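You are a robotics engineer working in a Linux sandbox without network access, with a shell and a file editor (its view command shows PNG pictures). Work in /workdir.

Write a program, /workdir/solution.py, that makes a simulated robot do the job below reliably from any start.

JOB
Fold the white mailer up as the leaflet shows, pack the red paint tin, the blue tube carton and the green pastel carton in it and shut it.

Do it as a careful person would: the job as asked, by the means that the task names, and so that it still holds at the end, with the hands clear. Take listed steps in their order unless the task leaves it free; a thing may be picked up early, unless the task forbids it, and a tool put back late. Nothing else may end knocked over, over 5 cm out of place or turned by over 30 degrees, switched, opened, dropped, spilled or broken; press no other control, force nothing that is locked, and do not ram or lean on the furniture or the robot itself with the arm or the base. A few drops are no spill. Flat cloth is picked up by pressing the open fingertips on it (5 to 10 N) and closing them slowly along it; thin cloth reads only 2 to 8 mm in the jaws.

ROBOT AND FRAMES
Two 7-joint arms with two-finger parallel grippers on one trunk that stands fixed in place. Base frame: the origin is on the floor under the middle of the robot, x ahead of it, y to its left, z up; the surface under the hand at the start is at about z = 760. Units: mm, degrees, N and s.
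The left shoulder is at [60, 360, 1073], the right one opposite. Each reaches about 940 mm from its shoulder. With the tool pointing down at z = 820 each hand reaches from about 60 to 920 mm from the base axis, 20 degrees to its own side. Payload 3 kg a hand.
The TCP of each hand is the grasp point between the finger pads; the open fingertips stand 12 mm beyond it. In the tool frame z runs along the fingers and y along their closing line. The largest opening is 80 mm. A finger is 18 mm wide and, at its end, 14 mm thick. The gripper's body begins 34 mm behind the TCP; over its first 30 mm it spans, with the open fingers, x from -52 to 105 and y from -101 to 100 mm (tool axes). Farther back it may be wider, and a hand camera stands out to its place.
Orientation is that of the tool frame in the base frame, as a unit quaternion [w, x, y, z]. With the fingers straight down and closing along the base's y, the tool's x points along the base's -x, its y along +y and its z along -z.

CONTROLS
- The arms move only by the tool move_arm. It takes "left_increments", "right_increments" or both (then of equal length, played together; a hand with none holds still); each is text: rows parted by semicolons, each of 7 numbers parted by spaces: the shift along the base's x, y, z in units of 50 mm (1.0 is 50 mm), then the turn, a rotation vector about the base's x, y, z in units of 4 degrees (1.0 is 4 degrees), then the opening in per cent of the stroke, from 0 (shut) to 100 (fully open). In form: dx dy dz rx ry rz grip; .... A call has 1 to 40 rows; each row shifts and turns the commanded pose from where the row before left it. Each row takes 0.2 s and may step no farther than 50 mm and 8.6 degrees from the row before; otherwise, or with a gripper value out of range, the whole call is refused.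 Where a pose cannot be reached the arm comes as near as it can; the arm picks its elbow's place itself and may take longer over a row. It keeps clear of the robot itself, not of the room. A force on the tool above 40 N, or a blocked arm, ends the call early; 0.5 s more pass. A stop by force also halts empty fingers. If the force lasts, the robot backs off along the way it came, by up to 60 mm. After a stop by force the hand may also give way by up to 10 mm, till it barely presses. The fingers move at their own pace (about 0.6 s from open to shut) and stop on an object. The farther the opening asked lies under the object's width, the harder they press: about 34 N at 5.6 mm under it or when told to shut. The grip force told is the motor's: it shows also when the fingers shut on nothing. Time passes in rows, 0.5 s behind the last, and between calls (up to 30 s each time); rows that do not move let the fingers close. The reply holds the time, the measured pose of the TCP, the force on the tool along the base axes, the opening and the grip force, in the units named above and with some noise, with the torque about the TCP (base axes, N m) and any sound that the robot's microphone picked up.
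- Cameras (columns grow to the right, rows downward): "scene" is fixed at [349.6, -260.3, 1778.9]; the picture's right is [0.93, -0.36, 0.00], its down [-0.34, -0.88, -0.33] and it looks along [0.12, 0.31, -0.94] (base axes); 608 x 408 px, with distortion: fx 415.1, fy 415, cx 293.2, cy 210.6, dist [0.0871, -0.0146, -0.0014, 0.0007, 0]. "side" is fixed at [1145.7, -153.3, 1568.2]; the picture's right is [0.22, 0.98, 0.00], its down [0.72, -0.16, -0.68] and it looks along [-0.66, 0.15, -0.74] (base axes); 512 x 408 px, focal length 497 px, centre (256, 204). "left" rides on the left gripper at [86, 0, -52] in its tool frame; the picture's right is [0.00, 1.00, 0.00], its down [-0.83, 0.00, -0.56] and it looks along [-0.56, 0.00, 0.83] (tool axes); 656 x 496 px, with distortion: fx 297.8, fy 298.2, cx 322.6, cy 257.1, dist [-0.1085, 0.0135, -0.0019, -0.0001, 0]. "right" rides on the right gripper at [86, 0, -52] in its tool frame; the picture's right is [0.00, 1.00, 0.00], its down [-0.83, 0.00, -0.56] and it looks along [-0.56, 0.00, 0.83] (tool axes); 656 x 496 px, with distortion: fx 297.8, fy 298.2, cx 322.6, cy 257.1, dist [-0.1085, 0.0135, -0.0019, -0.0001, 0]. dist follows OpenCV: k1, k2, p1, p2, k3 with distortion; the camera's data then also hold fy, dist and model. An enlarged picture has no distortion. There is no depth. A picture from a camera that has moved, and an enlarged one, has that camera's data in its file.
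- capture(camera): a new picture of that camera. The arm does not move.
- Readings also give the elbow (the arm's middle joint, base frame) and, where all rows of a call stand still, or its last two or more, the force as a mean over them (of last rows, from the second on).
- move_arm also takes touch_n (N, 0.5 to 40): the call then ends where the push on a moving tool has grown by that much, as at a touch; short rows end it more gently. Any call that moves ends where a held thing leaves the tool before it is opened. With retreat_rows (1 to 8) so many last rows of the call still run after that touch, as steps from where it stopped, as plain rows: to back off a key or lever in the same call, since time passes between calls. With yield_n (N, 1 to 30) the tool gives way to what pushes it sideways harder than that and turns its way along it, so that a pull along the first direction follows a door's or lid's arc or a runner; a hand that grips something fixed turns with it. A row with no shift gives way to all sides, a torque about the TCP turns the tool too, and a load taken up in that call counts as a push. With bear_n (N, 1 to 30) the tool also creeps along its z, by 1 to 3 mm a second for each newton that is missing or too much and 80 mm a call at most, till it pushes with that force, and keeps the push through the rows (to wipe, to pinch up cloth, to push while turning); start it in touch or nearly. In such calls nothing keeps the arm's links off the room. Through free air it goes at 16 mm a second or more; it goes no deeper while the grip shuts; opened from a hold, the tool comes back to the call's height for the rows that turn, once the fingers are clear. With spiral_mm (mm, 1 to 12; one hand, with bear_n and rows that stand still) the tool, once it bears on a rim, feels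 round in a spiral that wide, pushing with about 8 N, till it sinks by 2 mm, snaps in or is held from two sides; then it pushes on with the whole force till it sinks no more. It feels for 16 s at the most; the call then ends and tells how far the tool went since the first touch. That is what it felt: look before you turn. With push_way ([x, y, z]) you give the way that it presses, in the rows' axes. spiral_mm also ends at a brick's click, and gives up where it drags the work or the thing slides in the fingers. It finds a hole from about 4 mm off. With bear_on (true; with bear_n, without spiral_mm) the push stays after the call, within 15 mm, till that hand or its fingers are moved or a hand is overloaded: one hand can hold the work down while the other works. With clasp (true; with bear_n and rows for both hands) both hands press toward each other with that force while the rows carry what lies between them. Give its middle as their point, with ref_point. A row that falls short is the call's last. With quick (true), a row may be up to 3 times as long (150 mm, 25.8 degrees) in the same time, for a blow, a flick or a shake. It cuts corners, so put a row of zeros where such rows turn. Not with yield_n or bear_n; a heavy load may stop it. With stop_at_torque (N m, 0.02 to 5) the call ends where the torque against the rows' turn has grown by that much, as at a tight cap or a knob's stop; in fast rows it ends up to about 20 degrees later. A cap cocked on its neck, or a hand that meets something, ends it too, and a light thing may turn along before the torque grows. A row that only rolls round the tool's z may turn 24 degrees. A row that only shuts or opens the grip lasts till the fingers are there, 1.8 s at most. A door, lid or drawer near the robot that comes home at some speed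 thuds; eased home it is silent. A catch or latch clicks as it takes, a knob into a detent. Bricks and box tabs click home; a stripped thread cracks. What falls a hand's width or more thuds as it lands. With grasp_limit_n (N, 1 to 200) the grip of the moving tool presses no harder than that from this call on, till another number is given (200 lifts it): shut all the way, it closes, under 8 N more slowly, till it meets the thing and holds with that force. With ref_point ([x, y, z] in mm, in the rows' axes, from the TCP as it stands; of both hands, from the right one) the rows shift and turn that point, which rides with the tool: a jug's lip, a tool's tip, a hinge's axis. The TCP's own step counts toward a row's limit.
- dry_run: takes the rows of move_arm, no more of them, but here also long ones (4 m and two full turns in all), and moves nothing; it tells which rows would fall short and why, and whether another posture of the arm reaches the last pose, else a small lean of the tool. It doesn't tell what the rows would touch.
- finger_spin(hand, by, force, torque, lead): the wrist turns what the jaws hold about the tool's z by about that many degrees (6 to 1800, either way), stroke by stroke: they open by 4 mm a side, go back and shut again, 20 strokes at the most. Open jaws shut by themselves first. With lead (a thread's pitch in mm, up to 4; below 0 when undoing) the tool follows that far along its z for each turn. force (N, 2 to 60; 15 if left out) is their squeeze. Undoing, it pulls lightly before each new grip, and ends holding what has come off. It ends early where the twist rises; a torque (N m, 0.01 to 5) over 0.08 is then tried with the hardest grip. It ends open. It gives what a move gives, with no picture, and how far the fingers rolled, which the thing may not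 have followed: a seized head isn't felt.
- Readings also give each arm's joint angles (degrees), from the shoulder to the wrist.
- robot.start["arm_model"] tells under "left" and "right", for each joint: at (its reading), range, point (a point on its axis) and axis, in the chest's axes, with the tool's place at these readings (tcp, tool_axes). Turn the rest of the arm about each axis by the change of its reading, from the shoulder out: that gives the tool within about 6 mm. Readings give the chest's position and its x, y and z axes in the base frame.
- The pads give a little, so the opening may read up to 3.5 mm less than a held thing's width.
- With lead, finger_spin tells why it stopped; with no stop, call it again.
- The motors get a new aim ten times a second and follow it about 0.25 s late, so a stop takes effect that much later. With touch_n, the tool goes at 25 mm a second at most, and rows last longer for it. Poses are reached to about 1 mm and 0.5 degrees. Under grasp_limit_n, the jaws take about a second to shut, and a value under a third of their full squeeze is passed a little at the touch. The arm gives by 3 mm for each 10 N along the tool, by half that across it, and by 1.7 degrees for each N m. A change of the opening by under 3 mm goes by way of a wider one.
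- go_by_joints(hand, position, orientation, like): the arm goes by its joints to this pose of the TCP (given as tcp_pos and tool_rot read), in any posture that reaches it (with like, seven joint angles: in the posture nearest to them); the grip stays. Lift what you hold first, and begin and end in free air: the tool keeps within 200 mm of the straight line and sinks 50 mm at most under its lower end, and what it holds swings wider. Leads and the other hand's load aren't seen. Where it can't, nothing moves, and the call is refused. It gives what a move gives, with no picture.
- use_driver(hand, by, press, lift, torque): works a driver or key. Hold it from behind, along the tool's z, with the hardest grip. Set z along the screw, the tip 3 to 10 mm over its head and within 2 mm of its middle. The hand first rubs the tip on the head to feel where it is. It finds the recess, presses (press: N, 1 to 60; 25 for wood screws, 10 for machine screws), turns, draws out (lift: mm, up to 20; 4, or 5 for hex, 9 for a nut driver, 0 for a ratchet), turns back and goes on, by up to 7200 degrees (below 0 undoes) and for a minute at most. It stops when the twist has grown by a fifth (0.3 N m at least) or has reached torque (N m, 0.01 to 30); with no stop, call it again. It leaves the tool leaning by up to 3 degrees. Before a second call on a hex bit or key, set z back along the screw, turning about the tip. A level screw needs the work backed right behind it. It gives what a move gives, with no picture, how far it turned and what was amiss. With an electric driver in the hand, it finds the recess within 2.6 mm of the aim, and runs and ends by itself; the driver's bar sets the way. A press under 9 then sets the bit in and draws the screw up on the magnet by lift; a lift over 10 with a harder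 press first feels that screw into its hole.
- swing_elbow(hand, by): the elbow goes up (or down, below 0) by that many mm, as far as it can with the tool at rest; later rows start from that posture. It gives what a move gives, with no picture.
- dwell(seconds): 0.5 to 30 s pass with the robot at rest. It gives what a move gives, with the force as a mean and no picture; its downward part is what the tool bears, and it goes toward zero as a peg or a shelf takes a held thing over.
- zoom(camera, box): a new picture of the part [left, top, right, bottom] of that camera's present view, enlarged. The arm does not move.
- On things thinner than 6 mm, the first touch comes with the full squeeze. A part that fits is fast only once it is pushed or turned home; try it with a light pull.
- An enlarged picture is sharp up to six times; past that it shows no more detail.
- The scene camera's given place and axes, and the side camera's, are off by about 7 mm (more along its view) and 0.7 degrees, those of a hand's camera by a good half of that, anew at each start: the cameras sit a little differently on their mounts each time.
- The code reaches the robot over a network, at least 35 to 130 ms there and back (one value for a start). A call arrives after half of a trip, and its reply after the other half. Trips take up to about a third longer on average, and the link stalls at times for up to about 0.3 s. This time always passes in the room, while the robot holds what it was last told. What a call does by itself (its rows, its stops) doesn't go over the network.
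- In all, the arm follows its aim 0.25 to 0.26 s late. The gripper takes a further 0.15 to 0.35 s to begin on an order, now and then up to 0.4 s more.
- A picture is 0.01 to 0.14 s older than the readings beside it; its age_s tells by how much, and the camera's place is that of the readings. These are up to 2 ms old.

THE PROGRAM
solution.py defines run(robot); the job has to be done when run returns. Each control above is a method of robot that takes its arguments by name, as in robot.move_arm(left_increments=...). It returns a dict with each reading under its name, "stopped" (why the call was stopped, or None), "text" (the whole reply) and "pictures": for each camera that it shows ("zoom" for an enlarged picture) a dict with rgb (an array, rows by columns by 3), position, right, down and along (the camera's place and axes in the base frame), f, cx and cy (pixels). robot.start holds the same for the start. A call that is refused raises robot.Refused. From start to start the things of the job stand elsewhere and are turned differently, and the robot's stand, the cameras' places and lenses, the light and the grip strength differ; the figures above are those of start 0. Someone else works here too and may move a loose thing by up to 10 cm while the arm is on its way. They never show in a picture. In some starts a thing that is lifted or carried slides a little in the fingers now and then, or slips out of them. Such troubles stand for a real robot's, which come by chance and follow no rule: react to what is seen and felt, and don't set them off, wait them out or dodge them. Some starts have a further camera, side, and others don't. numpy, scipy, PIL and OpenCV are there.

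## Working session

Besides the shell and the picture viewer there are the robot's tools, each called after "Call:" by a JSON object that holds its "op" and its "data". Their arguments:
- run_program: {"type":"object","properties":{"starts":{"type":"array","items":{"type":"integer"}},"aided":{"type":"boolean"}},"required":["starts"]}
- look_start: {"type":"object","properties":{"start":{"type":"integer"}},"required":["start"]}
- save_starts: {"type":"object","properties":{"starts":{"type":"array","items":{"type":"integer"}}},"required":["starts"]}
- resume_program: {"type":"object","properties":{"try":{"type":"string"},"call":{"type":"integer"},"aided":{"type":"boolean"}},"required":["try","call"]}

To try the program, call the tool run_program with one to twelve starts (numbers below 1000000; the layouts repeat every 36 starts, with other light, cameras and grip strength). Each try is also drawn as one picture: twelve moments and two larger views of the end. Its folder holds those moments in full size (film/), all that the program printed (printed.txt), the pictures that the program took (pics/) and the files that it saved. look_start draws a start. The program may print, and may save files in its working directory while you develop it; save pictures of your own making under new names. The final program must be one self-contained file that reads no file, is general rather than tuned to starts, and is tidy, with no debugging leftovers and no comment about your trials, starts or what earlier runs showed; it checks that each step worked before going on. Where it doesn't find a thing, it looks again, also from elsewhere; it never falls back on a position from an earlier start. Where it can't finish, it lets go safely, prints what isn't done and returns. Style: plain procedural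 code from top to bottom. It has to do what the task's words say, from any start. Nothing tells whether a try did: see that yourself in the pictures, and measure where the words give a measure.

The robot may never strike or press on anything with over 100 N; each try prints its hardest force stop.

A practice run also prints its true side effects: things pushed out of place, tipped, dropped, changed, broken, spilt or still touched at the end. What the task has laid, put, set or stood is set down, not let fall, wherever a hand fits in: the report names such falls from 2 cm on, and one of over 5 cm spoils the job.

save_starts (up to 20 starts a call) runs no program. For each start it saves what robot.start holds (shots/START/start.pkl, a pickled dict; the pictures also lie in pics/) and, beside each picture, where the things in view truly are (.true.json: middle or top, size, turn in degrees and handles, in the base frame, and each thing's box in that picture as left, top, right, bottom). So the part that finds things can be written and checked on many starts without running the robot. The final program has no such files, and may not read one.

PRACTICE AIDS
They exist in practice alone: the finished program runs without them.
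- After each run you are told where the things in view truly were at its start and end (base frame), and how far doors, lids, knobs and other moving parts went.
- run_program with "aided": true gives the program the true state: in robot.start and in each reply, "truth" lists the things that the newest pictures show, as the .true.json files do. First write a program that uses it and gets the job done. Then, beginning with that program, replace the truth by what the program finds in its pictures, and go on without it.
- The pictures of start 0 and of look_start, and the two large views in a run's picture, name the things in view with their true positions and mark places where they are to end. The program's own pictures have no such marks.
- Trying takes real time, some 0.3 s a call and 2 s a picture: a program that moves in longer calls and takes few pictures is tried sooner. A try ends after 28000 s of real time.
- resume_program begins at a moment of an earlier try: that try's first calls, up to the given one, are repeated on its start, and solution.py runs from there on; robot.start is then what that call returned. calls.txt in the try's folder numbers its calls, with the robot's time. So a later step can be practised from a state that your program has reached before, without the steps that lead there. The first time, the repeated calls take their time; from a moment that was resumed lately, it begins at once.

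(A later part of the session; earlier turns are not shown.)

Call:
{"op": "run_program", "data": {"starts": [3], "aided": true}}

```text
start 3: the program ran to its end; ended at 3 s after 5 calls; force stops 0; side effects: none; picture: runs/003_start3/film.png
truly, at the start (base frame, mm): white mailer middle [639.0, 137.0, 763.0], turned 167.0 degrees; red paint tin middle [583.0, 538.0, 769.0], turned 55.0 degrees; white mailer inside top [638.0, 133.0, 764.0], turned 167.0 degrees; blue tube carton middle [557.0, -331.0, 768.0], turned 46.0 degrees; green pastel carton middle [642.0, -192.0, 768.0], turned 151.0 degrees; white mailer tuck flap middle [583.0, -100.0, 762.0], turned to -0.0 degrees (shut 90.0, open 0.0); white mailer left lid wing middle [697.0, -47.0, 763.0], turned to 0.0 degrees (shut 90.0, open 0.0); white mailer lid middle [601.0, -24.0, 763.0], turned to -0.0 degrees (shut 90.0, open 0.0); white mailer right front ear middle [552.0, 242.0, 762.0], turned to -0.0 degrees (shut 90.0, open 0.0); white mailer right inner wall middle [461.0, 179.0, 762.0], turned to 0.1 degrees (shut 90.0, open 0.0); white mailer right lid wing middle [505.0, -2.0, 762.0], turned to 0.1 degrees (shut 90.0, open 0.0); white mailer left back ear middle [726.0, 32.0, 764.0], turned to 0.0 degrees (shut 90.0, open 0.0); white mailer right wall top middle [492.0, 172.0, 762.0], turned to 0.1 degrees (shut 90.0, open 0.0); white mailer back wall middle [620.0, 56.0, 763.0], turned to -0.0 degrees (shut 90.0, open 0.0); white mailer right outer wall middle [524.0, 164.0, 762.0], turned to 0.2 degrees (shut 90.0, open 0.0); watercolour set lid middle [835.0, -275.0, 779.0], turned to -0.0 degrees (shut 0.0, open 184.0)
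truly, at the end (base frame, mm): white mailer middle [639.0, 137.0, 763.0], turned 167.0 degrees; red paint tin middle [583.0, 538.0, 769.0], turned 55.0 degrees; white mailer inside top [638.0, 133.0, 764.0], turned 167.0 degrees; blue tube carton middle [557.0, -331.0, 768.0], turned 46.0 degrees; green pastel carton middle [642.0, -192.0, 768.0], turned 151.0 degrees; watercolour set lid middle [835.0, -275.0, 779.0], turned to -0.0 degrees (shut 0.0, open 184.0); empty half pan middle [795.0, -385.0, 767.0], turned -108.0 degrees; white mailer tuck flap middle [583.0, -100.0, 762.0], turned to -0.0 degrees (shut 90.0, open 0.0); pocket watercolour set middle [835.0, -275.0, 768.0], turned -86.0 degrees; white mailer right outer wall middle [524.0, 164.0, 762.0], turned to 0.2 degrees (shut 90.0, open 0.0); white mailer right wall top middle [492.0, 172.0, 762.0], turned to 0.1 degrees (shut 90.0, open 0.0); empty half pan middle [845.0, -385.0, 767.0], turned -78.0 degrees; white mailer right back ear middle [515.0, 82.0, 762.0], turned to 0.0 degrees (shut 90.0, open 0.0); white mailer right inner wall middle [461.0, 179.0, 762.0], turned to 0.1 degrees (shut 90.0, open 0.0); white mailer right front ear middle [552.0, 242.0, 762.0], turned to -0.0 degrees (shut 90.0, open 0.0); white paint tube middle [793.0, -465.0, 764.0], turned -85.0 degrees
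truly, parts that move: white mailer tuck flap turns from 90 (shut) to 0 (open) degrees: -0 at the start, -0 to -0 on the way, -0 at the end; white mailer left lid wing turns from 90 (shut) to 0 (open) degrees: 0 at the start, 0 to 0 on the way, 0 at the end; white mailer lid turns from 90 (shut) to 0 (open) degrees: -0 at the start, -0 to -0 on the way, -0 at the end; white mailer right front ear turns from 90 (shut) to 0 (open) degrees: -0 at the start, -0 to -0 on the way, -0 at the end; white mailer right inner wall turns from 90 (shut) to 0 (open) degrees: 0.1 at the start, 0.1 to 0.1 on the way, 0.1 at the end; white mailer right lid wing turns from 90 (shut) to 0 (open) degrees: 0.1 at the start, 0.1 to 0.1 on the way, 0.1 at the end; white mailer left back ear turns from 90 (shut) to 0 (open) degrees: 0 at the start, 0 to 0 on the way, 0 at the end; white mailer right wall top turns from 90 (shut) to 0 (open) degrees: 0.1 at the start, 0.1 to 0.1 on the way, 0.1 at the end
0 ], "now": 0.1, "shut_open": [ 90.0, 0.0 ] }, { "name": "white mailer right lid wing", "centre": [ 505.0, -2.0, 762.0 ], "handles": [ [ 483.0, -8.0, 762.0 ] ], "moves": "turns", "axis": [ 0.23, 0.97, 0.0 ], "pivot": [ 527.0, -5.0, 762.0 ], "now": 0.1, "shut_open": [ 90.0, 0.0 ] }, { "name": "white mailer left back ear", "centre": [ 726.0, 32.0, 764.0 ], "handles": [ [ 745.0, 32.0, 764.0 ] ], "moves": "turns", "axis": [ -0.23, -0.97, 0.0 ], "pivot": [ 703.0, 36.0, 763.0 ], "now": 0.0, "shut_open": [ 90.0, 0.0 ] }, { "name": "white mailer right wall top", "centre": [ 492.0, 172.0, 762.0 ], "moves": "turns", "axis": [ 0.23, 0.97, 0.0 ], "pivot": [ 496.0, 171.0, 762.0 ], "now": 0.1, "shut_open": [ 90.0, 0.0 ] }, { "name": "white mailer back wall", "centre": [ 620.0, 56.0, 763.0 ], "moves": "turns",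 "axis": [ -0.97, 0.23, -0.01 ], "pivot": [ 627.0, 85.0, 763.0 ], "now": -0.0, "shut_open": [ 90.0, 0.0 ] }, { "name": "white mailer right outer wall", "centre": [ 524.0, 164.0, 762.0 ], "moves": "turns", "axis": [ 0.23, 0.97, 0.0 ], "pivot": [ 553.0, 157.0, 762.0 ], "now": 0.2, "shut_open": [ 90.0, 0.0 ] }, { "name": "watercolour set lid", "centre": [ 835.0, -275.0, 779.0 ], "handles": [ [ 799.0, -278.0, 777.0 ] ], "moves": "turns", "axis": [ -0.07, 1.0, 0.0 ], "pivot": [ 869.0, -273.0, 774.0 ], "now": -0.0, "shut_open": [ 0.0, 184.0 ] } ]
2.04 times; it has an f, cx and cy of its own
{'position': array([ 278.5,  874.6, 1415.1]), 'right': array([-0.9103, -0.414 ,  0.    ]), 'down': array([-0.2685,  0.5902, -0.7613]), 'along': array([ 0.3152, -0.693 , -0.6484]), 'f': 911.9, 'cx': 522.2, 'cy': 375.4, 'age_s': 0.13} (408, 512, 3)
t: 2.6
left_tcp_pos: [538.5, 150.5, 1081.3]
left_tool_rot: [0.205, 0.001, 0.979, -0.001]
left_wrist_force: [-0.3, 0.4, -0.3]
left_torque: [0.0, 0.0, -0.01]
left_gripper_width: 80.0
left_finger_force: 0.1
left_joint angles: [5.0, -14.5, 19.8, 139.5, -9.1, 32.8, 31.8]
left_elbow: [55.5, 334.2, 1399.5]
right_tcp_pos: [636.4, -282.9, 993.8]
right_tool_rot: [0.0, 0.0, 1.0, 0.001]
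right_wrist_force: [-0.5, 0.1, -0.7]
right_torque: [-0.02, 0.01, -0.01]
right_gripper_width: 79.9
right_finger_force: 0.1
right_joint angles: [7.3, 10.5, 0.3, 117.0, 0.0, 52.5, 7.6]
right_elbow: [196.9, -340.6, 1370.3]
left joints allow a turn about the tool's z of: [250.0, -130.0]
right joints allow a turn about the tool's z of: [110.0, -220.0]
chest position: [-0.2, 0.1, 1073.1]
chest axes: [[1.0, -0.0001, 0.0], [0.0001, 1.0, -0.0001], [0.0, 0.0001, 1.0]]
dict_keys([])
```

```bash
cd /workdir; ls -R runs/003_start3; cat runs/003_start3/calls.txt; head -c 1500 runs/003_start3/printed.txt
```

```text
runs/003_start3:
calls.txt
film
film.png
pics
printed.txt
solution.py

runs/003_start3/film:
00_0s.png
01_0s.png
02_0s.png
03_3s.png
04_3s.png
05_3s.png
06_3s.png
07_3s.png
08_3s.png
09_3s.png
10_3s.png
11_3s.png

runs/003_start3/pics:
000_left.json
000_left.png
000_right.json
000_right.png
000_scene.json
000_scene.png
000_side.json
000_side.png
001_zoom.json
001_zoom.png
003_left.json
003_left.png
004_scene.json
004_scene.png
005_side.json
005_side.png
1 0.1 s zoom
2 2.6 s move_arm
3 2.7 s capture
4 2.7 s capture
5 2.8 s capture
[ { "name": "white mailer", "centre": [ 639.0, 137.0, 763.0 ], "size": [ 176.0, 108.0, 3.0 ], "yaw": 167.0, "tilt": 1, "foot_top_z": [ 761.0, 765.0 ] }, { "name": "red paint tin", "centre": [ 583.0, 538.0, 769.0 ], "size": [ 110.0, 44.0, 18.0 ], "yaw": 55.0, "tilt": 0, "foot_top_z": [ 760.0, 778.0 ] }, { "name": "white mailer inside", "top": [ 638.0, 133.0, 764.0 ], "size": [ 132.0, 81.0 ], "yaw": 167.0 }, { "name": "blue tube carton", "centre": [ 557.0, -331.0, 768.0 ], "size": [ 82.0, 42.0, 17.0 ], "yaw": 46.0, "tilt": 0, "foot_top_z": [ 760.0, 777.0 ] }, { "name": "green pastel carton", "centre": [ 642.0, -192.0, 768.0 ], "size": [ 52.0, 40.0,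 17.0 ], "yaw": 151.0, "tilt": 0, "foot_top_z": [ 760.0, 777.0 ] }, { "name": "white mailer tuck flap", "centre": [ 583.0, -100.0, 762.0 ], "handles": [ [ 579.0, -118.0, 762.0 ] ], "moves": "turns", "axis": [ -0.97, 0.23, -0.01 ], "pivot": [ 589.0, -75.0, 762.0 ], "now": -0.0, "shut_open": [ 90.0, 0.0 ] }, { "name": "white mailer left lid wing", "centre": [ 697.0, -47.0, 763.0 ], "handles": [ [ 715.0, -62.0, 764.0 ] ], "moves": "turns", "axis": [ -0.23, -0.97, 0.0 ], "pivot": [ 677.0, -40.0, 763.0 ], "now": 0.0, "shut_open": [ 90.0, 0.0 ] }, { "name": "white mailer lid", "centre": [ 601.0, -24.0, 763.0 ], "moves": "turns", "axis": [ -0.97, 0.23, -0.01 ], "pivot": [ 613.0, 27.0, 763.0 ], "now": -0.0, "shut_open": [ 90.0, 0.0 ] }, { "name": "white mailer right front ear", "centre": [ 552.0, 242.0, 762.0 ], "handles": [ [ 534.0, 242.0, 7
```

View /workdir/runs/003_start3/film.png

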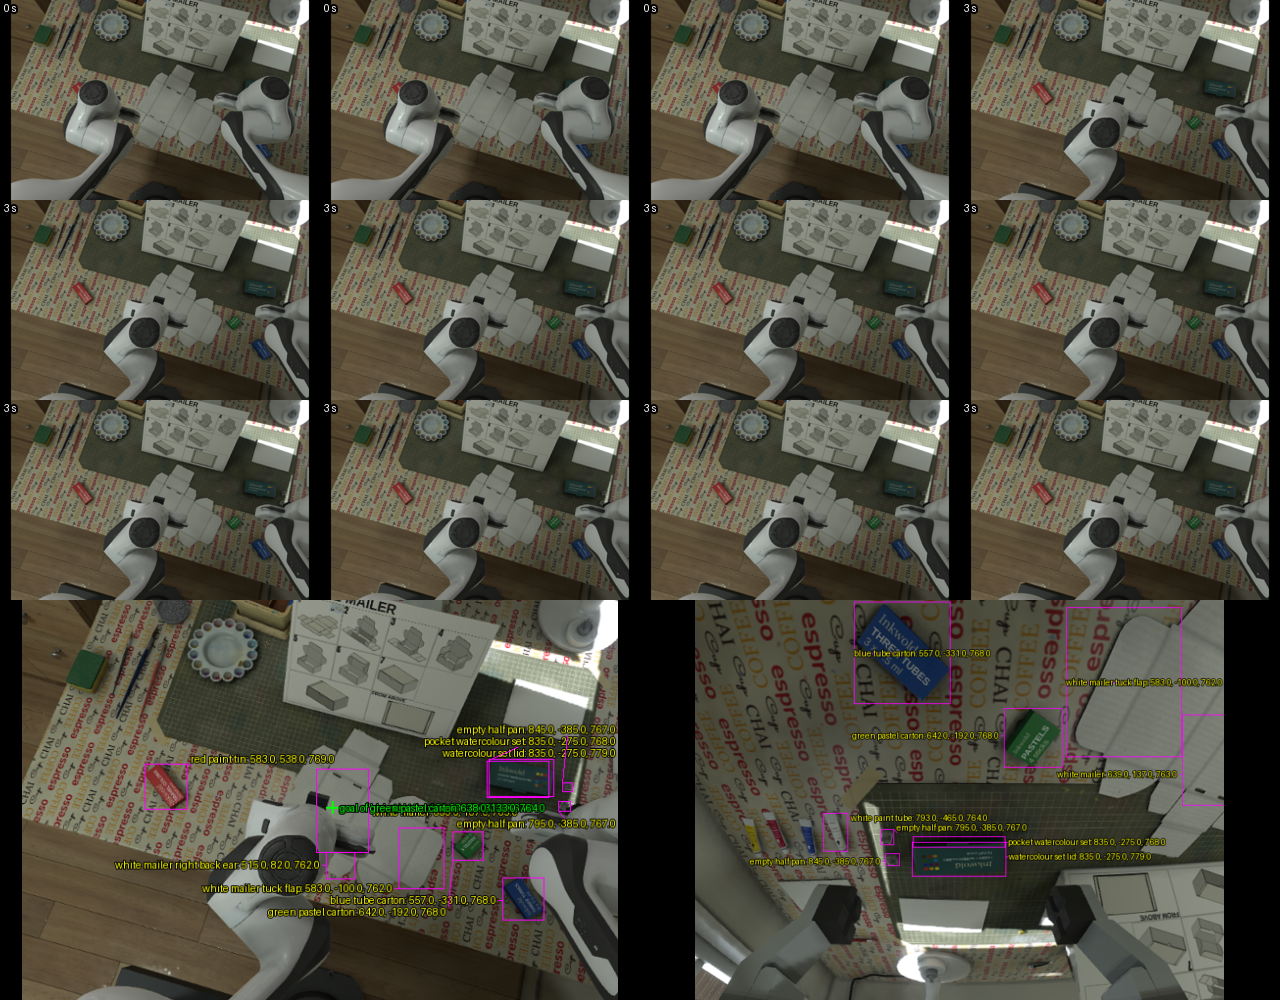

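View /workdir/runs/003_start3/pics/003_left.png

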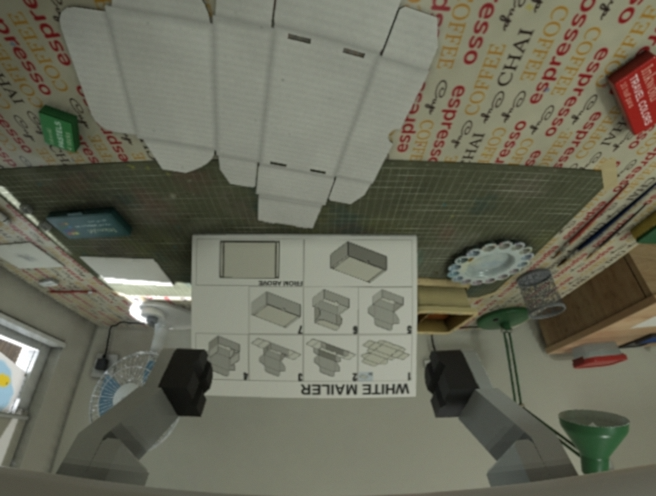

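View /workdir/runs/003_start3/pics/001_zoom.png

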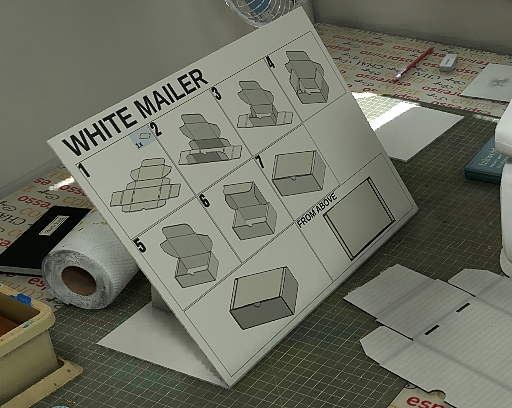

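```bash
cd /workdir; cat > solution.py <<'E'
import numpy as np, json
def run(robot):
    r=robot.move_arm(left_increments=';'.join(['0.1 -0.3 0.1 0 -0.6 0 100']*10),right_increments=';'.join(['0 -0.3 0 0 0 0 100']*10))
    for b in [[355,325,420,385],[300,325,365,385],[245,325,310,385],[190,325,255,385],[355,280,420,340],[300,280,365,340],[245,280,310,340],[310,232,400,290],[200,232,300,290]]:
        r=robot.zoom(camera='left',box=b)
        print(r['text'])
E

```

```text
(no output)
```

Call:
{"op": "run_program", "data": {"starts": [3], "aided": true}}

```text
start 3: the program ran to its end; ended at 3 s after 10 calls; force stops 0; side effects: none; picture: runs/004_start3/film.png
truly, at the start (base frame, mm): white mailer middle [639.0, 137.0, 763.0], turned 167.0 degrees; red paint tin middle [583.0, 538.0, 769.0], turned 55.0 degrees; white mailer inside top [638.0, 133.0, 764.0], turned 167.0 degrees; blue tube carton middle [557.0, -331.0, 768.0], turned 46.0 degrees; green pastel carton middle [642.0, -192.0, 768.0], turned 151.0 degrees; white mailer tuck flap middle [583.0, -100.0, 762.0], turned to -0.0 degrees (shut 90.0, open 0.0); white mailer left lid wing middle [697.0, -47.0, 763.0], turned to 0.0 degrees (shut 90.0, open 0.0); white mailer lid middle [601.0, -24.0, 763.0], turned to -0.0 degrees (shut 90.0, open 0.0); white mailer right front ear middle [552.0, 242.0, 762.0], turned to -0.0 degrees (shut 90.0, open 0.0); white mailer right inner wall middle [461.0, 179.0, 762.0], turned to 0.1 degrees (shut 90.0, open 0.0); white mailer right lid wing middle [505.0, -2.0, 762.0], turned to 0.1 degrees (shut 90.0, open 0.0); white mailer left back ear middle [726.0, 32.0, 764.0], turned to 0.0 degrees (shut 90.0, open 0.0); white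 mailer right wall top middle [492.0, 172.0, 762.0], turned to 0.1 degrees (shut 90.0, open 0.0); white mailer back wall middle [620.0, 56.0, 763.0], turned to -0.0 degrees (shut 90.0, open 0.0); white mailer right outer wall middle [524.0, 164.0, 762.0], turned to 0.2 degrees (shut 90.0, open 0.0); watercolour set lid middle [835.0, -275.0, 779.0], turned to -0.0 degrees (shut 0.0, open 184.0)
truly, at the end (base frame, mm): white mailer middle [639.0, 137.0, 763.0], turned 167.0 degrees; red paint tin middle [583.0, 538.0, 769.0], turned 55.0 degrees; white mailer inside top [638.0, 133.0, 764.0], turned 167.0 degrees; blue tube carton middle [557.0, -331.0, 768.0], turned 46.0 degrees; green pastel carton middle [642.0, -192.0, 768.0], turned 151.0 degrees; watercolour set lid middle [835.0, -275.0, 779.0], turned to -0.0 degrees (shut 0.0, open 184.0); empty half pan middle [795.0, -385.0, 767.0], turned -108.0 degrees; white mailer tuck flap middle [583.0, -100.0, 762.0], turned to -0.0 degrees (shut 90.0, open 0.0); pocket watercolour set middle [835.0, -275.0, 768.0], turned -86.0 degrees; white mailer right outer wall middle [524.0, 164.0, 762.0], turned to 0.2 degrees (shut 90.0, open 0.0); white mailer right wall top middle [492.0, 172.0, 762.0], turned to 0.1 degrees (shut 90.0, open 0.0); empty half pan middle [845.0, -385.0, 767.0], turned -78.0 degrees; white mailer right back ear middle [515.0, 82.0, 762.0], turned to 0.0 degrees (shut 90.0, open 0.0); white mailer right inner wall middle [461.0, 179.0, 762.0], turned to 0.1 degrees (shut 90.0, open 0.0); white mailer right front ear middle [552.0, 242.0, 762.0], turned to -0.0 degrees (shut 90.0, open 0.0); white paint tube middle [793.0, -465.0, 764.0], turned -85.0 degrees
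truly, parts that move: white mailer tuck flap turns from 90 (shut) to 0 (open) degrees: -0 at the start, -0 to -0 on the way, -0 at the end; white mailer left lid wing turns from 90 (shut) to 0 (open) degrees: 0 at the start, 0 to 0 on the way, 0 at the end; white mailer lid turns from 90 (shut) to 0 (open) degrees: -0 at the start, -0 to -0 on the way, -0 at the end; white mailer right front ear turns from 90 (shut) to 0 (open) degrees: -0 at the start, -0 to -0 on the way, -0 at the end; white mailer right inner wall turns from 90 (shut) to 0 (open) degrees: 0.1 at the start, 0.1 to 0.1 on the way, 0.1 at the end; white mailer right lid wing turns from 90 (shut) to 0 (open) degrees: 0.1 at the start, 0.1 to 0.1 on the way, 0.1 at the end; white mailer left back ear turns from 90 (shut) to 0 (open) degrees: 0 at the start, 0 to 0 on the way, 0 at the end; white mailer right wall top turns from 90 (shut) to 0 (open) degrees: 0.1 at the start, 0.1 to 0.1 on the way, 0.1 at the end
7.84 times; it has an f, cx and cy of its own
7.99 times; it has an f, cx and cy of its own
7.90 times; it has an f, cx and cy of its own
7.69 times; it has an f, cx and cy of its own
8.11 times; it has an f, cx and cy of its own
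8.24 times; it has an f, cx and cy of its own
8.17 times; it has an f, cx and cy of its own
7.23 times; it has an f, cx and cy of its own
6.40 times; it has an f, cx and cy of its own
```

```bash
cd /workdir; python3 -c "
import cv2,glob,numpy as np
f=sorted(glob.glob('runs/004_start3/pics/*zoom.png'))
im=[cv2.imread(x)[::-1,::-1] for x in f]
cv2.imwrite('v/leaf.png',np.vstack([np.hstack(im[i:i+3]) for i in range(0,9,3)]))
"
```

```text
(no output)
```

View /workdir/v/leaf.png

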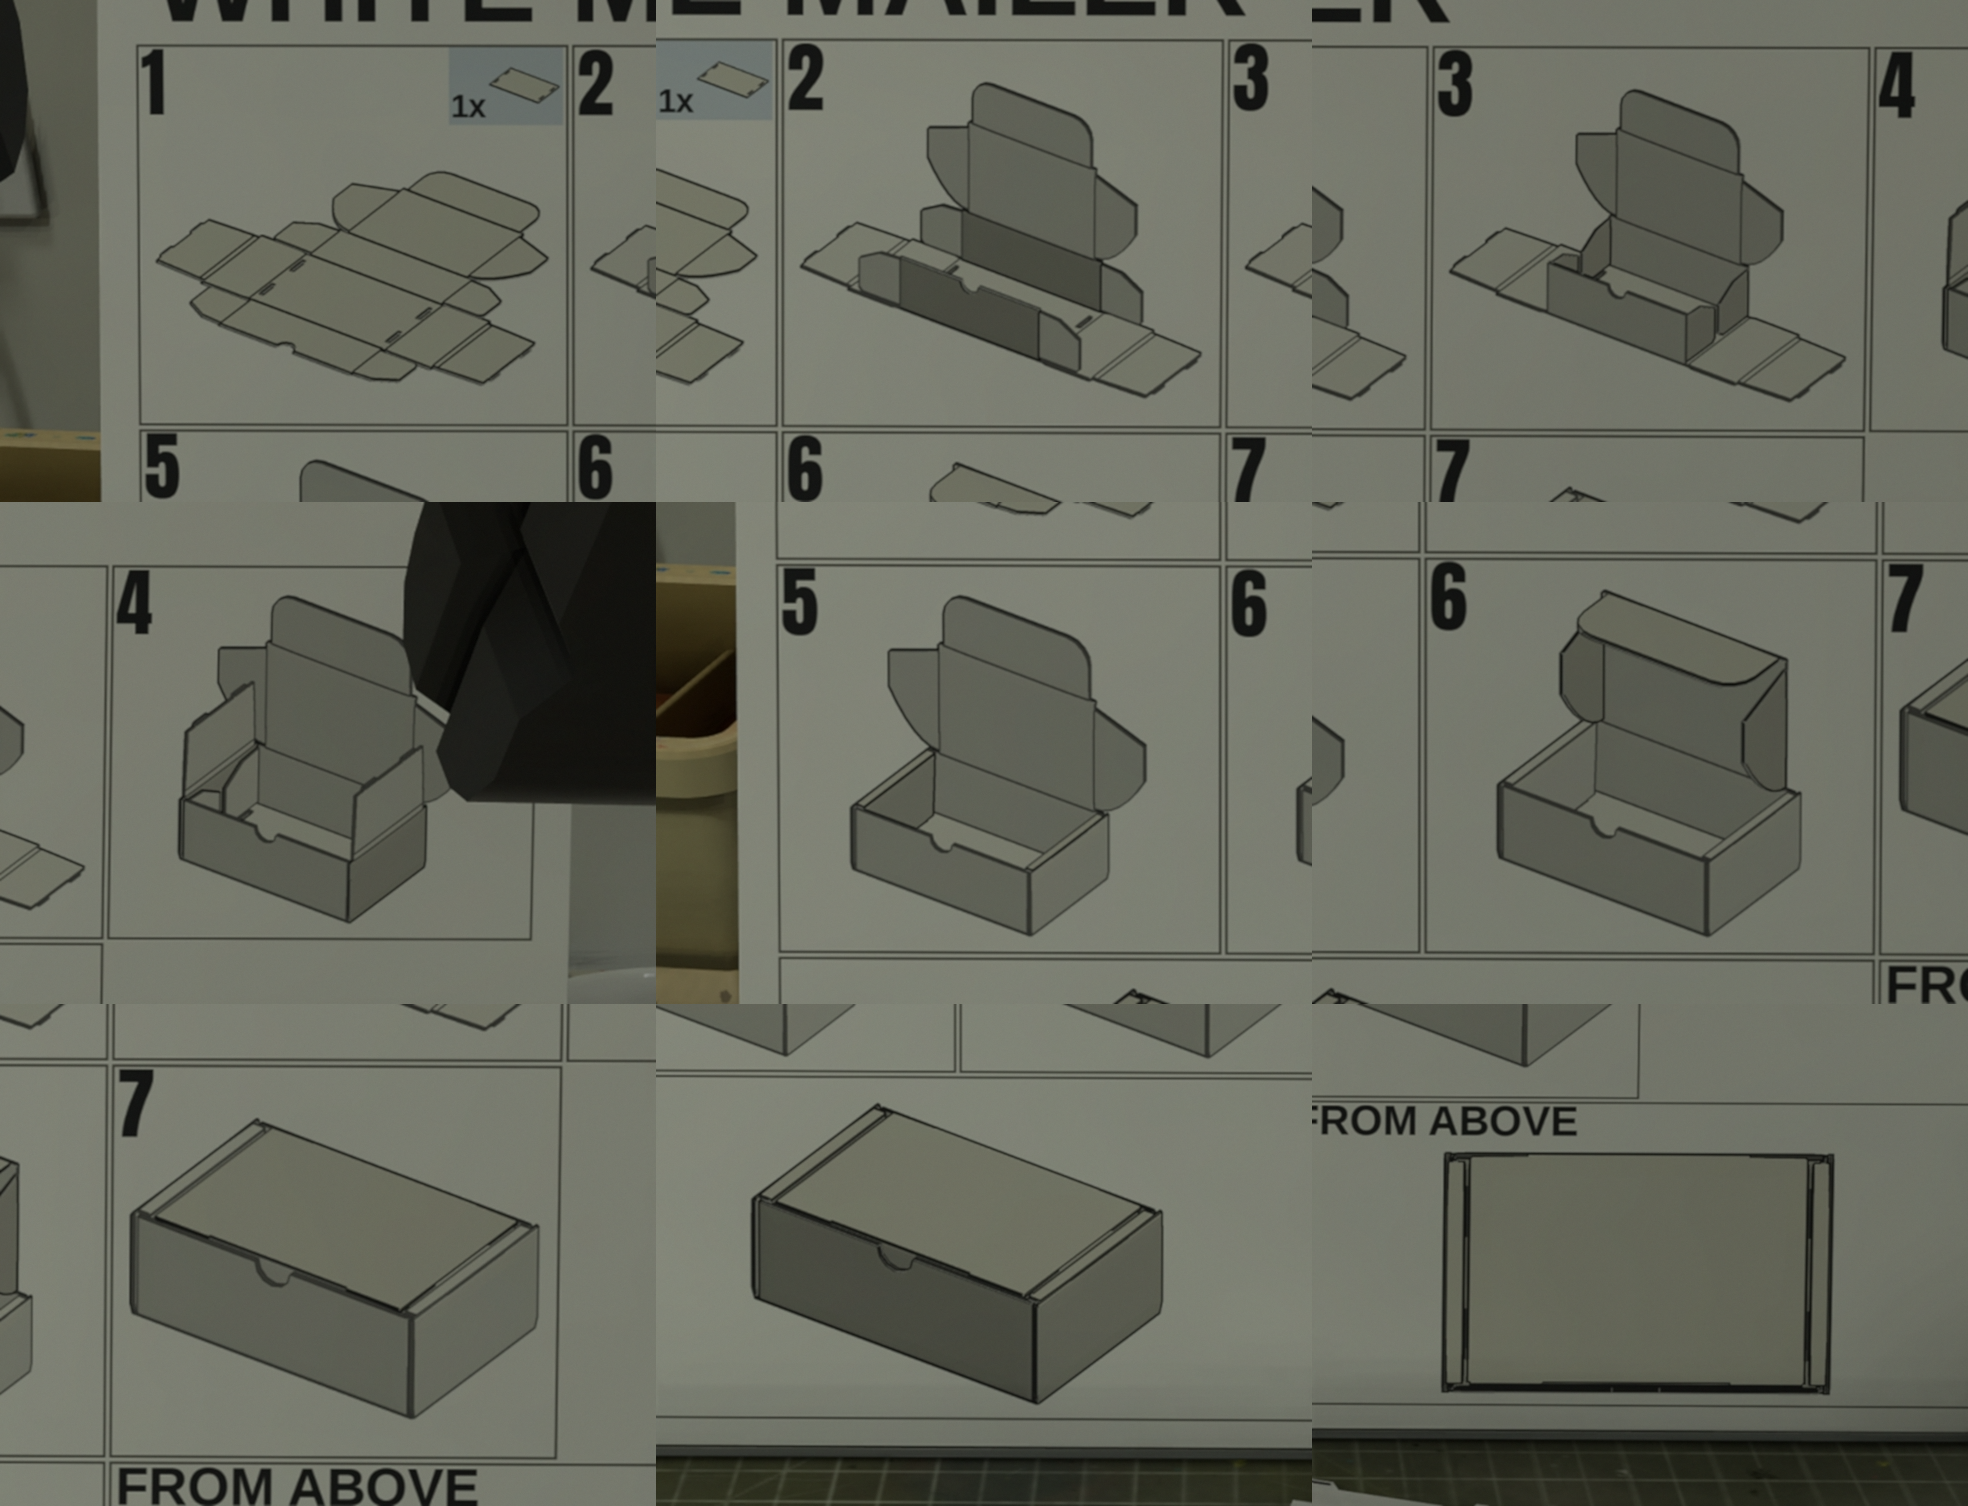

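```bash
cd /workdir; cat > geo.py <<'E'
import json,glob,numpy as np,collections
acc=collections.defaultdict(list)
for s in range(36):
    th={}
    for f in glob.glob(f'shots/{s}/pics/*.true.json'):
        for t in json.load(open(f))['things']: th[t['name']]=t
    m=th['white mailer']; a=np.radians(m['yaw']); c=np.array(m['centre']); c[2]=760
    R=np.array([[np.cos(a),-np.sin(a),0],[np.sin(a),np.cos(a),0],[0,0,1]])
    for n,t in th.items():
        if n.startswith('white mailer '):
            for k in ['centre','pivot','top']:
                if k in t: acc[n,k].append(R.T@(np.array(t[k])-c))
            if 'handles' in t: acc[n,'handle'].append(R.T@(np.array(t['handles'][0])-c))
            if 'axis' in t: acc[n,'axis'].append(R.T@np.array(t['axis']))
for k in sorted(acc): print(k,len(acc[k]),np.round(np.mean(acc[k],0),2),np.round(np.std(acc[k],0),2))
E
python3 geo.py; cat shots/*/pics/*.true.json | grep -o '"name": "[^"]*"' | sort | uniq -c
```

```text
('white mailer back wall', 'axis') 22 [1. 0. 0.] [0.   0.   0.01]
('white mailer back wall', 'centre') 22 [-8.000e-02  8.359e+01  2.910e+00] [0.52 0.31 0.29]
('white mailer back wall', 'pivot') 22 [ 0.13 53.99  2.95] [0.47 0.5  0.21]
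('white mailer front wall', 'axis') 19 [-1.  0.  0.] [0.   0.   0.01]
('white mailer front wall', 'centre') 19 [-6.000e-02 -8.302e+01  2.110e+00] [0.59 0.36 0.31]
('white mailer front wall', 'pivot') 19 [ -0.18 -53.79   2.11] [0.48 0.38 0.31]
('white mailer inside', 'top') 36 [0.01 4.08 4.08] [0.41 0.31 0.28]
('white mailer left back ear', 'axis') 31 [0.   1.   0.01] [0.   0.   0.01]
('white mailer left back ear', 'centre') 31 [-108.55   82.38    2.9 ] [0.52 0.58 0.47]
('white mailer left back ear', 'handle') 31 [-126.88   78.46    2.84] [0.51 0.66 0.57]
('white mailer left back ear', 'pivot') 31 [-84.83  84.39   3.  ] [0.51 0.5  0.25]
('white mailer left front ear', 'axis') 26 [0.   1.   0.01] [0. 0. 0.]
('white mailer left front ear', 'centre') 26 [-108.81  -81.87    2.08] [0.53 0.64 0.47]
('white mailer left front ear', 'handle') 26 [-127.04  -77.99    2.12] [0.59 0.68 0.64]
('white mailer left front ear', 'pivot') 26 [-84.97 -84.     2.15] [0.54 0.55 0.36]
('white mailer left inner wall', 'axis') 30 [0.   1.   0.01] [0.   0.   0.01]
('white mailer left inner wall', 'centre') 30 [-183.17    0.28    2.47] [0.38 0.91 0.67]
('white mailer left inner wall', 'handle') 30 [-204.45    0.27    2.5 ] [0.39 1.   0.72]
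('white mailer left inner wall', 'pivot') 30 [-154.25    0.34    2.4 ] [0.43 0.79 0.61]
('white mailer left lid wing', 'axis') 24 [0.   1.   0.01] [0.   0.   0.01]
('white mailer left lid wing', 'centre') 24 [-98.41 166.11   3.17] [0.8  0.48 0.47]
('white mailer left lid wing', 'handle') 24 [-118.86  176.97    3.21] [0.91 0.58 0.5 ]
('white mailer left lid wing', 'pivot') 24 [-76.81 163.97   3.12] [0.8  0.43 0.53]
('white mailer left outer wall', 'axis') 30 [0.   1.   0.01] [0.   0.   0.01]
('white mailer left outer wall', 'centre') 30 [-117.98    0.2     2.3 ] [0.44 0.68 0.53]
('white mailer left outer wall', 'pivot') 30 [-88.21   0.22   2.27] [0.48 0.56 0.44]
('white mailer left wall top', 'axis') 32 [0.   1.   0.01] [0.   0.   0.01]
('white mailer left wall top', 'centre') 32 [-150.95    0.24    2.34] [0.41 0.69 0.54]
('white mailer left wall top', 'pivot') 32 [-147.3     0.35    2.34] [0.37 0.8  0.54]
('white mailer lid', 'axis') 19 [ 1. -0.  0.] [0.   0.   0.01]
('white mailer lid', 'centre') 19 [1.5000e-01 1.6552e+02 3.1600e+00] [0.74 0.33 0.74]
('white mailer lid', 'pivot') 19 [1.0000e-01 1.1309e+02 2.7900e+00] [0.57 0.37 0.41]
('white mailer right back ear', 'axis') 16 [-0. -1. -0.] [0.01 0.   0.01]
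('white mailer right back ear', 'centre') 16 [108.72  82.13   2.75] [0.49 0.6  0.56]
('white mailer right back ear', 'handle') 16 [126.98  78.22   2.75] [0.6  0.71 0.56]
('white mailer right back ear', 'pivot') 16 [85.02 84.21  2.75] [0.59 0.52 0.56]
('white mailer right front ear', 'axis') 25 [-0.   -1.   -0.01] [0.   0.   0.01]
('white mailer right front ear', 'centre') 25 [108.45 -82.1    2.4 ] [0.47 0.51 0.69]
('white mailer right front ear', 'handle') 25 [126.83 -78.24   2.44] [0.62 0.71 0.75]
('white mailer right front ear', 'pivot') 25 [ 84.92 -84.32   2.4 ] [0.72 0.54 0.63]
('white mailer right inner wall', 'axis') 27 [-0.   -1.   -0.01] [0.   0.   0.01]
('white mailer right inner wall', 'centre') 27 [ 1.831e+02 -1.400e-01  2.560e+00] [0.38 0.95 0.79]
('white mailer right inner wall', 'handle') 27 [ 2.0433e+02 -9.0000e-02  2.5600e+00] [0.49 1.   0.79]
('white mailer right inner wall', 'pivot') 27 [ 1.5411e+02 -7.0000e-02  2.5900e+00] [0.48 0.83 0.62]
('white mailer right lid wing', 'axis') 13 [-0. -1. -0.] [0.   0.   0.01]
('white mailer right lid wing', 'centre') 13 [ 98.59 165.84   2.85] [0.65 0.59 0.66]
('white mailer right lid wing', 'handle') 13 [119.06 176.89   2.77] [0.78 0.6  0.7 ]
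('white mailer right lid wing', 'pivot') 13 [ 77.11 163.88   2.85] [0.58 0.65 0.66]
('white mailer right outer wall', 'axis') 19 [-0. -1. -0.] [0.01 0.   0.01]
('white mailer right outer wall', 'centre') 19 [118.01  -0.12   2.58] [0.43 0.68 0.59]
('white mailer right outer wall', 'pivot') 19 [ 8.827e+01 -7.000e-02  2.470e+00] [0.41 0.6  0.5 ]
('white mailer right wall top', 'axis') 28 [-0.   -1.   -0.01] [0.   0.   0.01]
('white mailer right wall top', 'centre') 28 [150.79  -0.25   2.71] [0.4  0.74 0.7 ]
('white mailer right wall top', 'pivot') 28 [ 1.4731e+02 -1.2000e-01  2.7100e+00] [0.45 0.66 0.7 ]
('white mailer tuck flap', 'axis') 14 [ 1. -0.  0.] [0.   0.   0.01]
('white mailer tuck flap', 'centre') 14 [1.2000e-01 2.4366e+02 3.2100e+00] [0.91 0.34 1.08]
('white mailer tuck flap', 'handle') 14 [1.1000e-01 2.6184e+02 3.2100e+00] [0.98 0.42 1.08]
('white mailer tuck flap', 'pivot') 14 [2.0000e-02 2.1747e+02 3.2900e+00] [0.95 0.28 0.96]
    144 "name": "blue tube carton"
     16 "name": "empty half pan"
    144 "name": "green pastel carton"
      4 "name": "mailer leaflet"
     28 "name": "pocket watercolour set"
    144 "name": "red paint tin"
     36 "name": "watercolour set lid"
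     88 "name": "white mailer back wall"
     76 "name": "white mailer front wall"
    144 "name": "white mailer inside"
    124 "name": "white mailer left back ear"
    104 "name": "white mailer left front ear"
    120 "name": "white mailer left inner wall"
     96 "name": "white mailer left lid wing"
    120 "name": "white mailer left outer wall"
    128 "name": "white mailer left wall top"
     76 "name": "white mailer lid"
     64 "name": "white mailer right back ear"
    100 "name": "white mailer right front ear"
    108 "name": "white mailer right inner wall"
     52 "name": "white mailer right lid wing"
     76 "name": "white mailer right outer wall"
    112 "name": "white mailer right wall top"
     56 "name": "white mailer tuck flap"
    144 "name": "white mailer"
```

```bash
cd /workdir
cat > lib.py <<'E'
import numpy as np, json, cv2, pickle, time
from scipy.spatial.transform import Rotation as Rot
np.set_printoptions(precision=1, suppress=True, linewidth=160)
class S: pass
G = S()
def q2R(q): return Rot.from_quat([q[1],q[2],q[3],q[0]]).as_matrix()
def R2q(R):
    q=Rot.from_matrix(R).as_quat(); return [q[3],q[0],q[1],q[2]]
def rx(a): return Rot.from_euler('x',a,degrees=True).as_matrix()
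def ry(a): return Rot.from_euler('y',a,degrees=True).as_matrix()
def rz(a): return Rot.from_euler('z',a,degrees=True).as_matrix()
DOWN=np.diag([-1.,1,-1])
def V(*a): return np.array(a,float)
def init(robot):
    G.robot=robot; G.r=robot.start; G.cmd={}; G.n=0
    for h in ('left','right'):
        G.cmd[h]=[V(*G.r[h+'_tcp_pos']),q2R(G.r[h+'_tool_rot']),min(100,max(0,G.r[h+'_gripper_width']/0.8))]
def meas(h): return V(*G.r[h+'_tcp_pos']),q2R(G.r[h+'_tool_rot'])
def sync(h):
    G.cmd[h][0],G.cmd[h][1]=meas(h)
def seg(a,b,step,turn,n=None):
    rv=Rot.from_matrix(b[1]@a[1].T).as_rotvec()
    if n is None: n=max(1,int(np.ceil(max(np.linalg.norm(b[0]-a[0])/step,np.degrees(np.linalg.norm(rv))/turn)-1e-6)))
    return [[a[0]+(b[0]-a[0])*k/n,Rot.from_rotvec(rv*k/n).as_matrix()@a[1],b[2]] for k in range(1,n+1)]
def expand(h,wps,step,turn):
    cur=G.cmd[h]; out=[]
    for w in wps:
        w=list(w)+[None]*(3-len(w))
        t=[cur[i] if w[i] is None else w[i] for i in range(3)]; t[0]=V(*t[0])
        out+=seg(cur,t,step,turn); cur=t
    return out
def text(cur,ps):
    rows=[]
    for p in ps:
        d=(p[0]-cur[0])/50; rv=np.degrees(Rot.from_matrix(p[1]@cur[1].T).as_rotvec())/4
        rows.append(' '.join('%.5f'%x for x in [*d,*rv,p[2]])); cur=p
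    return ';'.join(rows)
def move(left=None,right=None,step=40,turn=8,**kw):
    P={h:expand(h,w,step,turn) for h,w in (('left',left),('right',right)) if w}
    n=max(len(p) for p in P.values())
    for h in P: P[h]+= [P[h][-1]]*(n-len(P[h]))
    for i in range(0,n,40):
        a={h+'_increments':text(G.cmd[h],P[h][i:i+40]) for h in P}
        G.r=G.robot.move_arm(**a,**kw); G.n+=1
        for h in P: G.cmd[h]=list(P[h][i:i+40][-1])
        if G.r['stopped']:
            print('STOPPED',G.r['stopped'])
            for h in P: sync(h)
            break
    return G.r
def cap(c):
    G.n+=1; r=G.robot.capture(camera=c); G.last=r; return r['pictures'][c]
def zoom(c,box):
    G.n+=1; r=G.robot.zoom(camera=c,box=[int(x) for x in box]); G.last=r; return r['pictures']['zoom']
def truth(r=None):
    return {t['name'].replace('white mailer ',''):t for t in (r or G.r).get('truth',[])}
def mframe(r=None):
    m=truth(r)['white mailer']; G.c=V(m['centre'][0],m['centre'][1],760); G.R=rz(m['yaw']); G.yaw=m['yaw']
def W(*p): return G.c+G.R@V(*p)
def L(p): return G.R.T@(V(*p)-G.c)
def show(tag='',r=None):
    T=truth(r); m=T.get('white mailer')
    s=' '.join('%s=%.0f'%(''.join(w[0] for w in k.split()) if ' ' in k else k,t['now']) for k,t in sorted(T.items()) if 'now' in t and 'water' not in k)
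    f=' '.join('%s p%s F%s w%.1f'%(h[0],L(G.r[h+'_tcp_pos']),G.R.T@V(*G.r[h+'_wrist_force']),G.r[h+'_gripper_width']) for h in ('left','right'))
    print('#%d t%.0f %s | %s | %s | %s'%(G.n,G.r['t'],tag,(L(m['centre']),m['yaw'],m['tilt']) if m else None,s,f))
E
cat > mk.sh <<'E'
#!/bin/bash
cat lib.py "$1" > solution.py
E
chmod +x mk.sh
cat > e1.py <<'E'
def run(robot):
    init(robot); mframe()
    show('start')
    # overhead view with the left camera
    Rt=G.R@rz(90)@ry(34)@DOWN
    cam=W(0,70,330)
    p=cam-Rt@V(86,0,-52)
    r=move(left=[(p,Rt,100)],right=[(V(450,-400,1050),None,100)])
    print(r['text']); print(list(r.keys()))
    show('moved')
    pic=cap('left'); show('cap',G.last)
    for b in [[100,20,340,200],[320,20,560,200],[100,160,340,340],[320,160,560,340],[200,300,460,496]]:
        zoom('left',b)
    cap('side'); cap('scene')
E
./mk.sh e1.py
```

```text
(no output)
```

Call:
{"op": "run_program", "data": {"starts": [0], "aided": true}}

```text
start 0: the program ran to its end; ended at 2 s after 9 calls; force stops 0; side effects: none; picture: runs/005_start0/film.png
truly, at the start (base frame, mm): white mailer middle [513.0, 66.0, 762.0], turned -82.0 degrees; red paint tin middle [487.0, 376.0, 769.0], turned -70.0 degrees; white mailer inside top [517.0, 67.0, 764.0], turned -82.0 degrees; blue tube carton middle [555.0, -341.0, 768.0], turned -64.0 degrees; green pastel carton middle [587.0, -187.0, 768.0], turned -100.0 degrees; white mailer right inner wall middle [539.0, -115.0, 763.0], turned to -0.0 degrees (shut 90.0, open 0.0); white mailer right wall top middle [535.0, -83.0, 763.0], turned to -0.0 degrees (shut 90.0, open 0.0); white mailer left inner wall middle [487.0, 247.0, 762.0], turned to -0.0 degrees (shut 90.0, open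 0.0); white mailer left wall top middle [492.0, 216.0, 762.0], turned to -0.0 degrees (shut 90.0, open 0.0); white mailer left back ear middle [579.0, 185.0, 763.0], turned to 0.0 degrees (shut 90.0, open 0.0); white mailer left outer wall middle [497.0, 183.0, 762.0], turned to -0.0 degrees (shut 90.0, open 0.0); white mailer right outer wall middle [530.0, -51.0, 763.0], turned to -0.0 degrees (shut 90.0, open 0.0); white mailer right back ear middle [610.0, -30.0, 763.0], turned to -0.0 degrees (shut 90.0, open 0.0); white mailer right front ear middle [447.0, -53.0, 762.0], turned to -0.0 degrees (shut 90.0, open 0.0); white mailer left lid wing middle [664.0, 187.0, 764.0], turned to 0.0 degrees (shut 90.0, open 0.0); white mailer left front ear middle [417.0, 162.0, 762.0], turned to 0.0 degrees (shut 90.0, open 0.0)
truly, at the end (base frame, mm): white mailer middle [513.0, 66.0, 762.0], turned -82.0 degrees; red paint tin middle [487.0, 376.0, 769.0], turned -70.0 degrees; white mailer inside top [517.0, 67.0, 764.0], turned -82.0 degrees; blue tube carton middle [555.0, -341.0, 768.0], turned -64.0 degrees; green pastel carton middle [587.0, -187.0, 768.0], turned -100.0 degrees; white mailer back wall middle [596.0, 78.0, 763.0], turned to 0.0 degrees (shut 90.0, open 0.0); white mailer lid middle [677.0, 89.0, 764.0], turned to -0.0 degrees (shut 90.0, open 0.0); white mailer right lid wing middle [691.0, -8.0, 764.0], turned to 0.0 degrees (shut 90.0, open 0.0); white mailer right back ear middle [610.0, -30.0, 763.0], turned to -0.0 degrees (shut 90.0, open 0.0); white mailer left lid wing middle [664.0, 187.0, 764.0], turned to 0.0 degrees (shut 90.0, open 0.0); white mailer left back ear middle [579.0, 185.0, 763.0], turned to 0.0 degrees (shut 90.0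, open 0.0); white mailer tuck flap middle [754.0, 100.0, 764.0], turned to -0.0 degrees (shut 90.0, open 0.0); white mailer right outer wall middle [530.0, -51.0, 763.0], turned to -0.0 degrees (shut 90.0, open 0.0); white mailer left outer wall middle [497.0, 183.0, 762.0], turned to -0.0 degrees (shut 90.0, open 0.0); white mailer right wall top middle [535.0, -83.0, 763.0], turned to -0.0 degrees (shut 90.0, open 0.0); white mailer left wall top middle [492.0, 216.0, 762.0], turned to -0.0 degrees (shut 90.0, open 0.0)
truly, parts that move: white mailer right inner wall turns from 90 (shut) to 0 (open) degrees: -0 at the start, -0 to -0 on the way, -0 at the end; white mailer right wall top turns from 90 (shut) to 0 (open) degrees: -0 at the start, -0 to -0 on the way, -0 at the end; white mailer left inner wall turns from 90 (shut) to 0 (open) degrees: -0 at the start, -0 to -0 on the way, -0 at the end; white mailer left wall top turns from 90 (shut) to 0 (open) degrees: -0 at the start, -0 to -0 on the way, -0 at the end; white mailer left back ear turns from 90 (shut) to 0 (open) degrees: 0 at the start, 0 to 0 on the way, 0 at the end; white mailer left outer wall turns from 90 (shut) to 0 (open) degrees: -0 at the start, -0 to -0 on the way, -0 at the end; white mailer right outer wall turns from 90 (shut) to 0 (open) degrees: -0 at the start, -0 to -0 on the way, -0 at the end; white mailer right back ear turns from 90 (shut) to 0 (open) degrees: -0 at the start, -0 to -0 on the way, -0 at the end
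#0 t0 start | (array([0., 0., 2.]), -82.0, 0) | lbe=0 lfe=0 liw=-0 llw=0 low=-0 lwt=-0 rbe=-0 rfe=-0 riw=-0 row=-0 rwt=-0 | l p[-184.8   50.2  321.4] F[0.4 0.6 0.3] w80.1 r p[261.8   1.8 303.6] F[ 0.9 -0.1  0.5] w80.0
t: 1.9
left_tcp_pos: [625.6, 79.2, 997.1]
left_tool_rot: [-0.293, -0.065, 0.954, -0.019]
left_wrist_force: [0.8, -0.3, -0.9]
left_torque: [0.0, -0.01, 0.02]
left_gripper_width: 80.1
left_finger_force: 0.0
left_joint angles: [13.3, 40.0, 11.3, 70.3, 10.1, 99.8, 30.8]
left_elbow: [315.2, 281.9, 1261.8]
right_tcp_pos: [447.7, -399.3, 1048.0]
right_tool_rot: [0.001, 0.001, 1.0, 0.001]
right_wrist_force: [-1.0, 0.3, 0.6]
right_torque: [0.04, -0.02, 0.01]
right_gripper_width: 80.0
right_finger_force: 0.0
right_joint angles: [2.9, -26.6, -8.4, 149.0, -4.3, 57.4, -2.2]
right_elbow: [-10.7, -374.5, 1391.1]
left joints allow a turn about the tool's z of: [270.0, -90.0]
right joints allow a turn about the tool's z of: [170.0, -250.0]
chest position: [0.1, -0.1, 1073.0]
chest axes: [[1.0, -0.0003, -0.0001], [0.0003, 1.0, 0.0001], [0.0001, -0.0001, 1.0]]
['stopped', 'text', 't', 'left_tcp_pos', 'left_tool_rot', 'left_wrist_force', 'left_torque', 'left_gripper_width', 'left_finger_force', 'left_joint angles', 'left_elbow', 'right_tcp_pos', 'right_tool_rot', 'right_wrist_force', 'right_torque', 'right_gripper_width', 'right_finger_force', 'right_joint angles', 'right_elbow', "left joints allow a turn about the tool's z of", "right joints allow a turn about the tool's z of", 'chest position', 'chest axes', 'truth', 'pictures']
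#1 t2 moved | (array([0., 0., 2.]), -82.0, 0) | bw=0 lbe=0 llw=0 low=-0 lwt=-0 lid=-0 rbe=-0 rlw=0 row=-0 rwt=-0 tf=-0 | l p[  2.6 113.3 237.1] F[ 0.4  0.8 -0.9] w80.1 r p[ 451.7 -129.4  288. ] F[-0.4 -0.9  0.6] w80.0
#2 t2 cap | (array([0., 0., 2.]), -82.0, 0) | bw=0 lbe=0 llw=0 low=-0 lwt=-0 lid=-0 rbe=-0 rlw=0 row=-0 rwt=-0 tf=-0 | l p[  2.6 113.3 237.1] F[ 0.4  0.8 -0.9] w80.1 r p[ 451.7 -129.4  288. ] F[-0.4 -0.9  0.6] w80.0
```

```bash
cd /workdir; cat > vw.py <<'E'
import sys,glob,cv2,numpy as np,os
# vw.py run pattern cols scale  -> v/o.png
run=sorted(glob.glob('runs/%s*'%sys.argv[1]))[-1] if sys.argv[1]!='last' else sorted(glob.glob('runs/*'),key=os.path.getmtime)[-1]
pats=sys.argv[2].split(','); cols=int(sys.argv[3]); sc=float(sys.argv[4]) if len(sys.argv)>4 else 1
fs=sorted(set(f for p in pats for f in glob.glob(run+'/pics/'+p+'.png') if not os.path.basename(f).startswith('000')))
if len(sys.argv)>5:
    a,b=map(int,sys.argv[5].split(':')); fs=fs[a:b]
ims=[]
W,H=int(656*sc),int(496*sc)
for f in fs:
    im=cv2.imread(f); s=min(W/im.shape[1],H/im.shape[0]); im=cv2.resize(im,None,fx=s,fy=s,interpolation=cv2.INTER_AREA if s<1 else cv2.INTER_CUBIC)
    g=np.percentile(im,98); im=np.clip(im*(min(2.0,230/max(g,1))),0,255).astype(np.uint8)
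    t=np.zeros((H,W,3),np.uint8); t[:im.shape[0],:im.shape[1]]=im[:H,:W]
    cv2.putText(t,os.path.basename(f)[:-4],(4,16),0,0.55,(0,255,255),2); ims.append(t)
while len(ims)%cols: ims.append(ims[0]*0)
cv2.imwrite('v/o.png',np.vstack([np.hstack(ims[i:i+cols]) for i in range(0,len(ims),cols)])); print(run,len(fs))
E
python3 vw.py last '*' 3
```

```text
runs/005_start0 8
```

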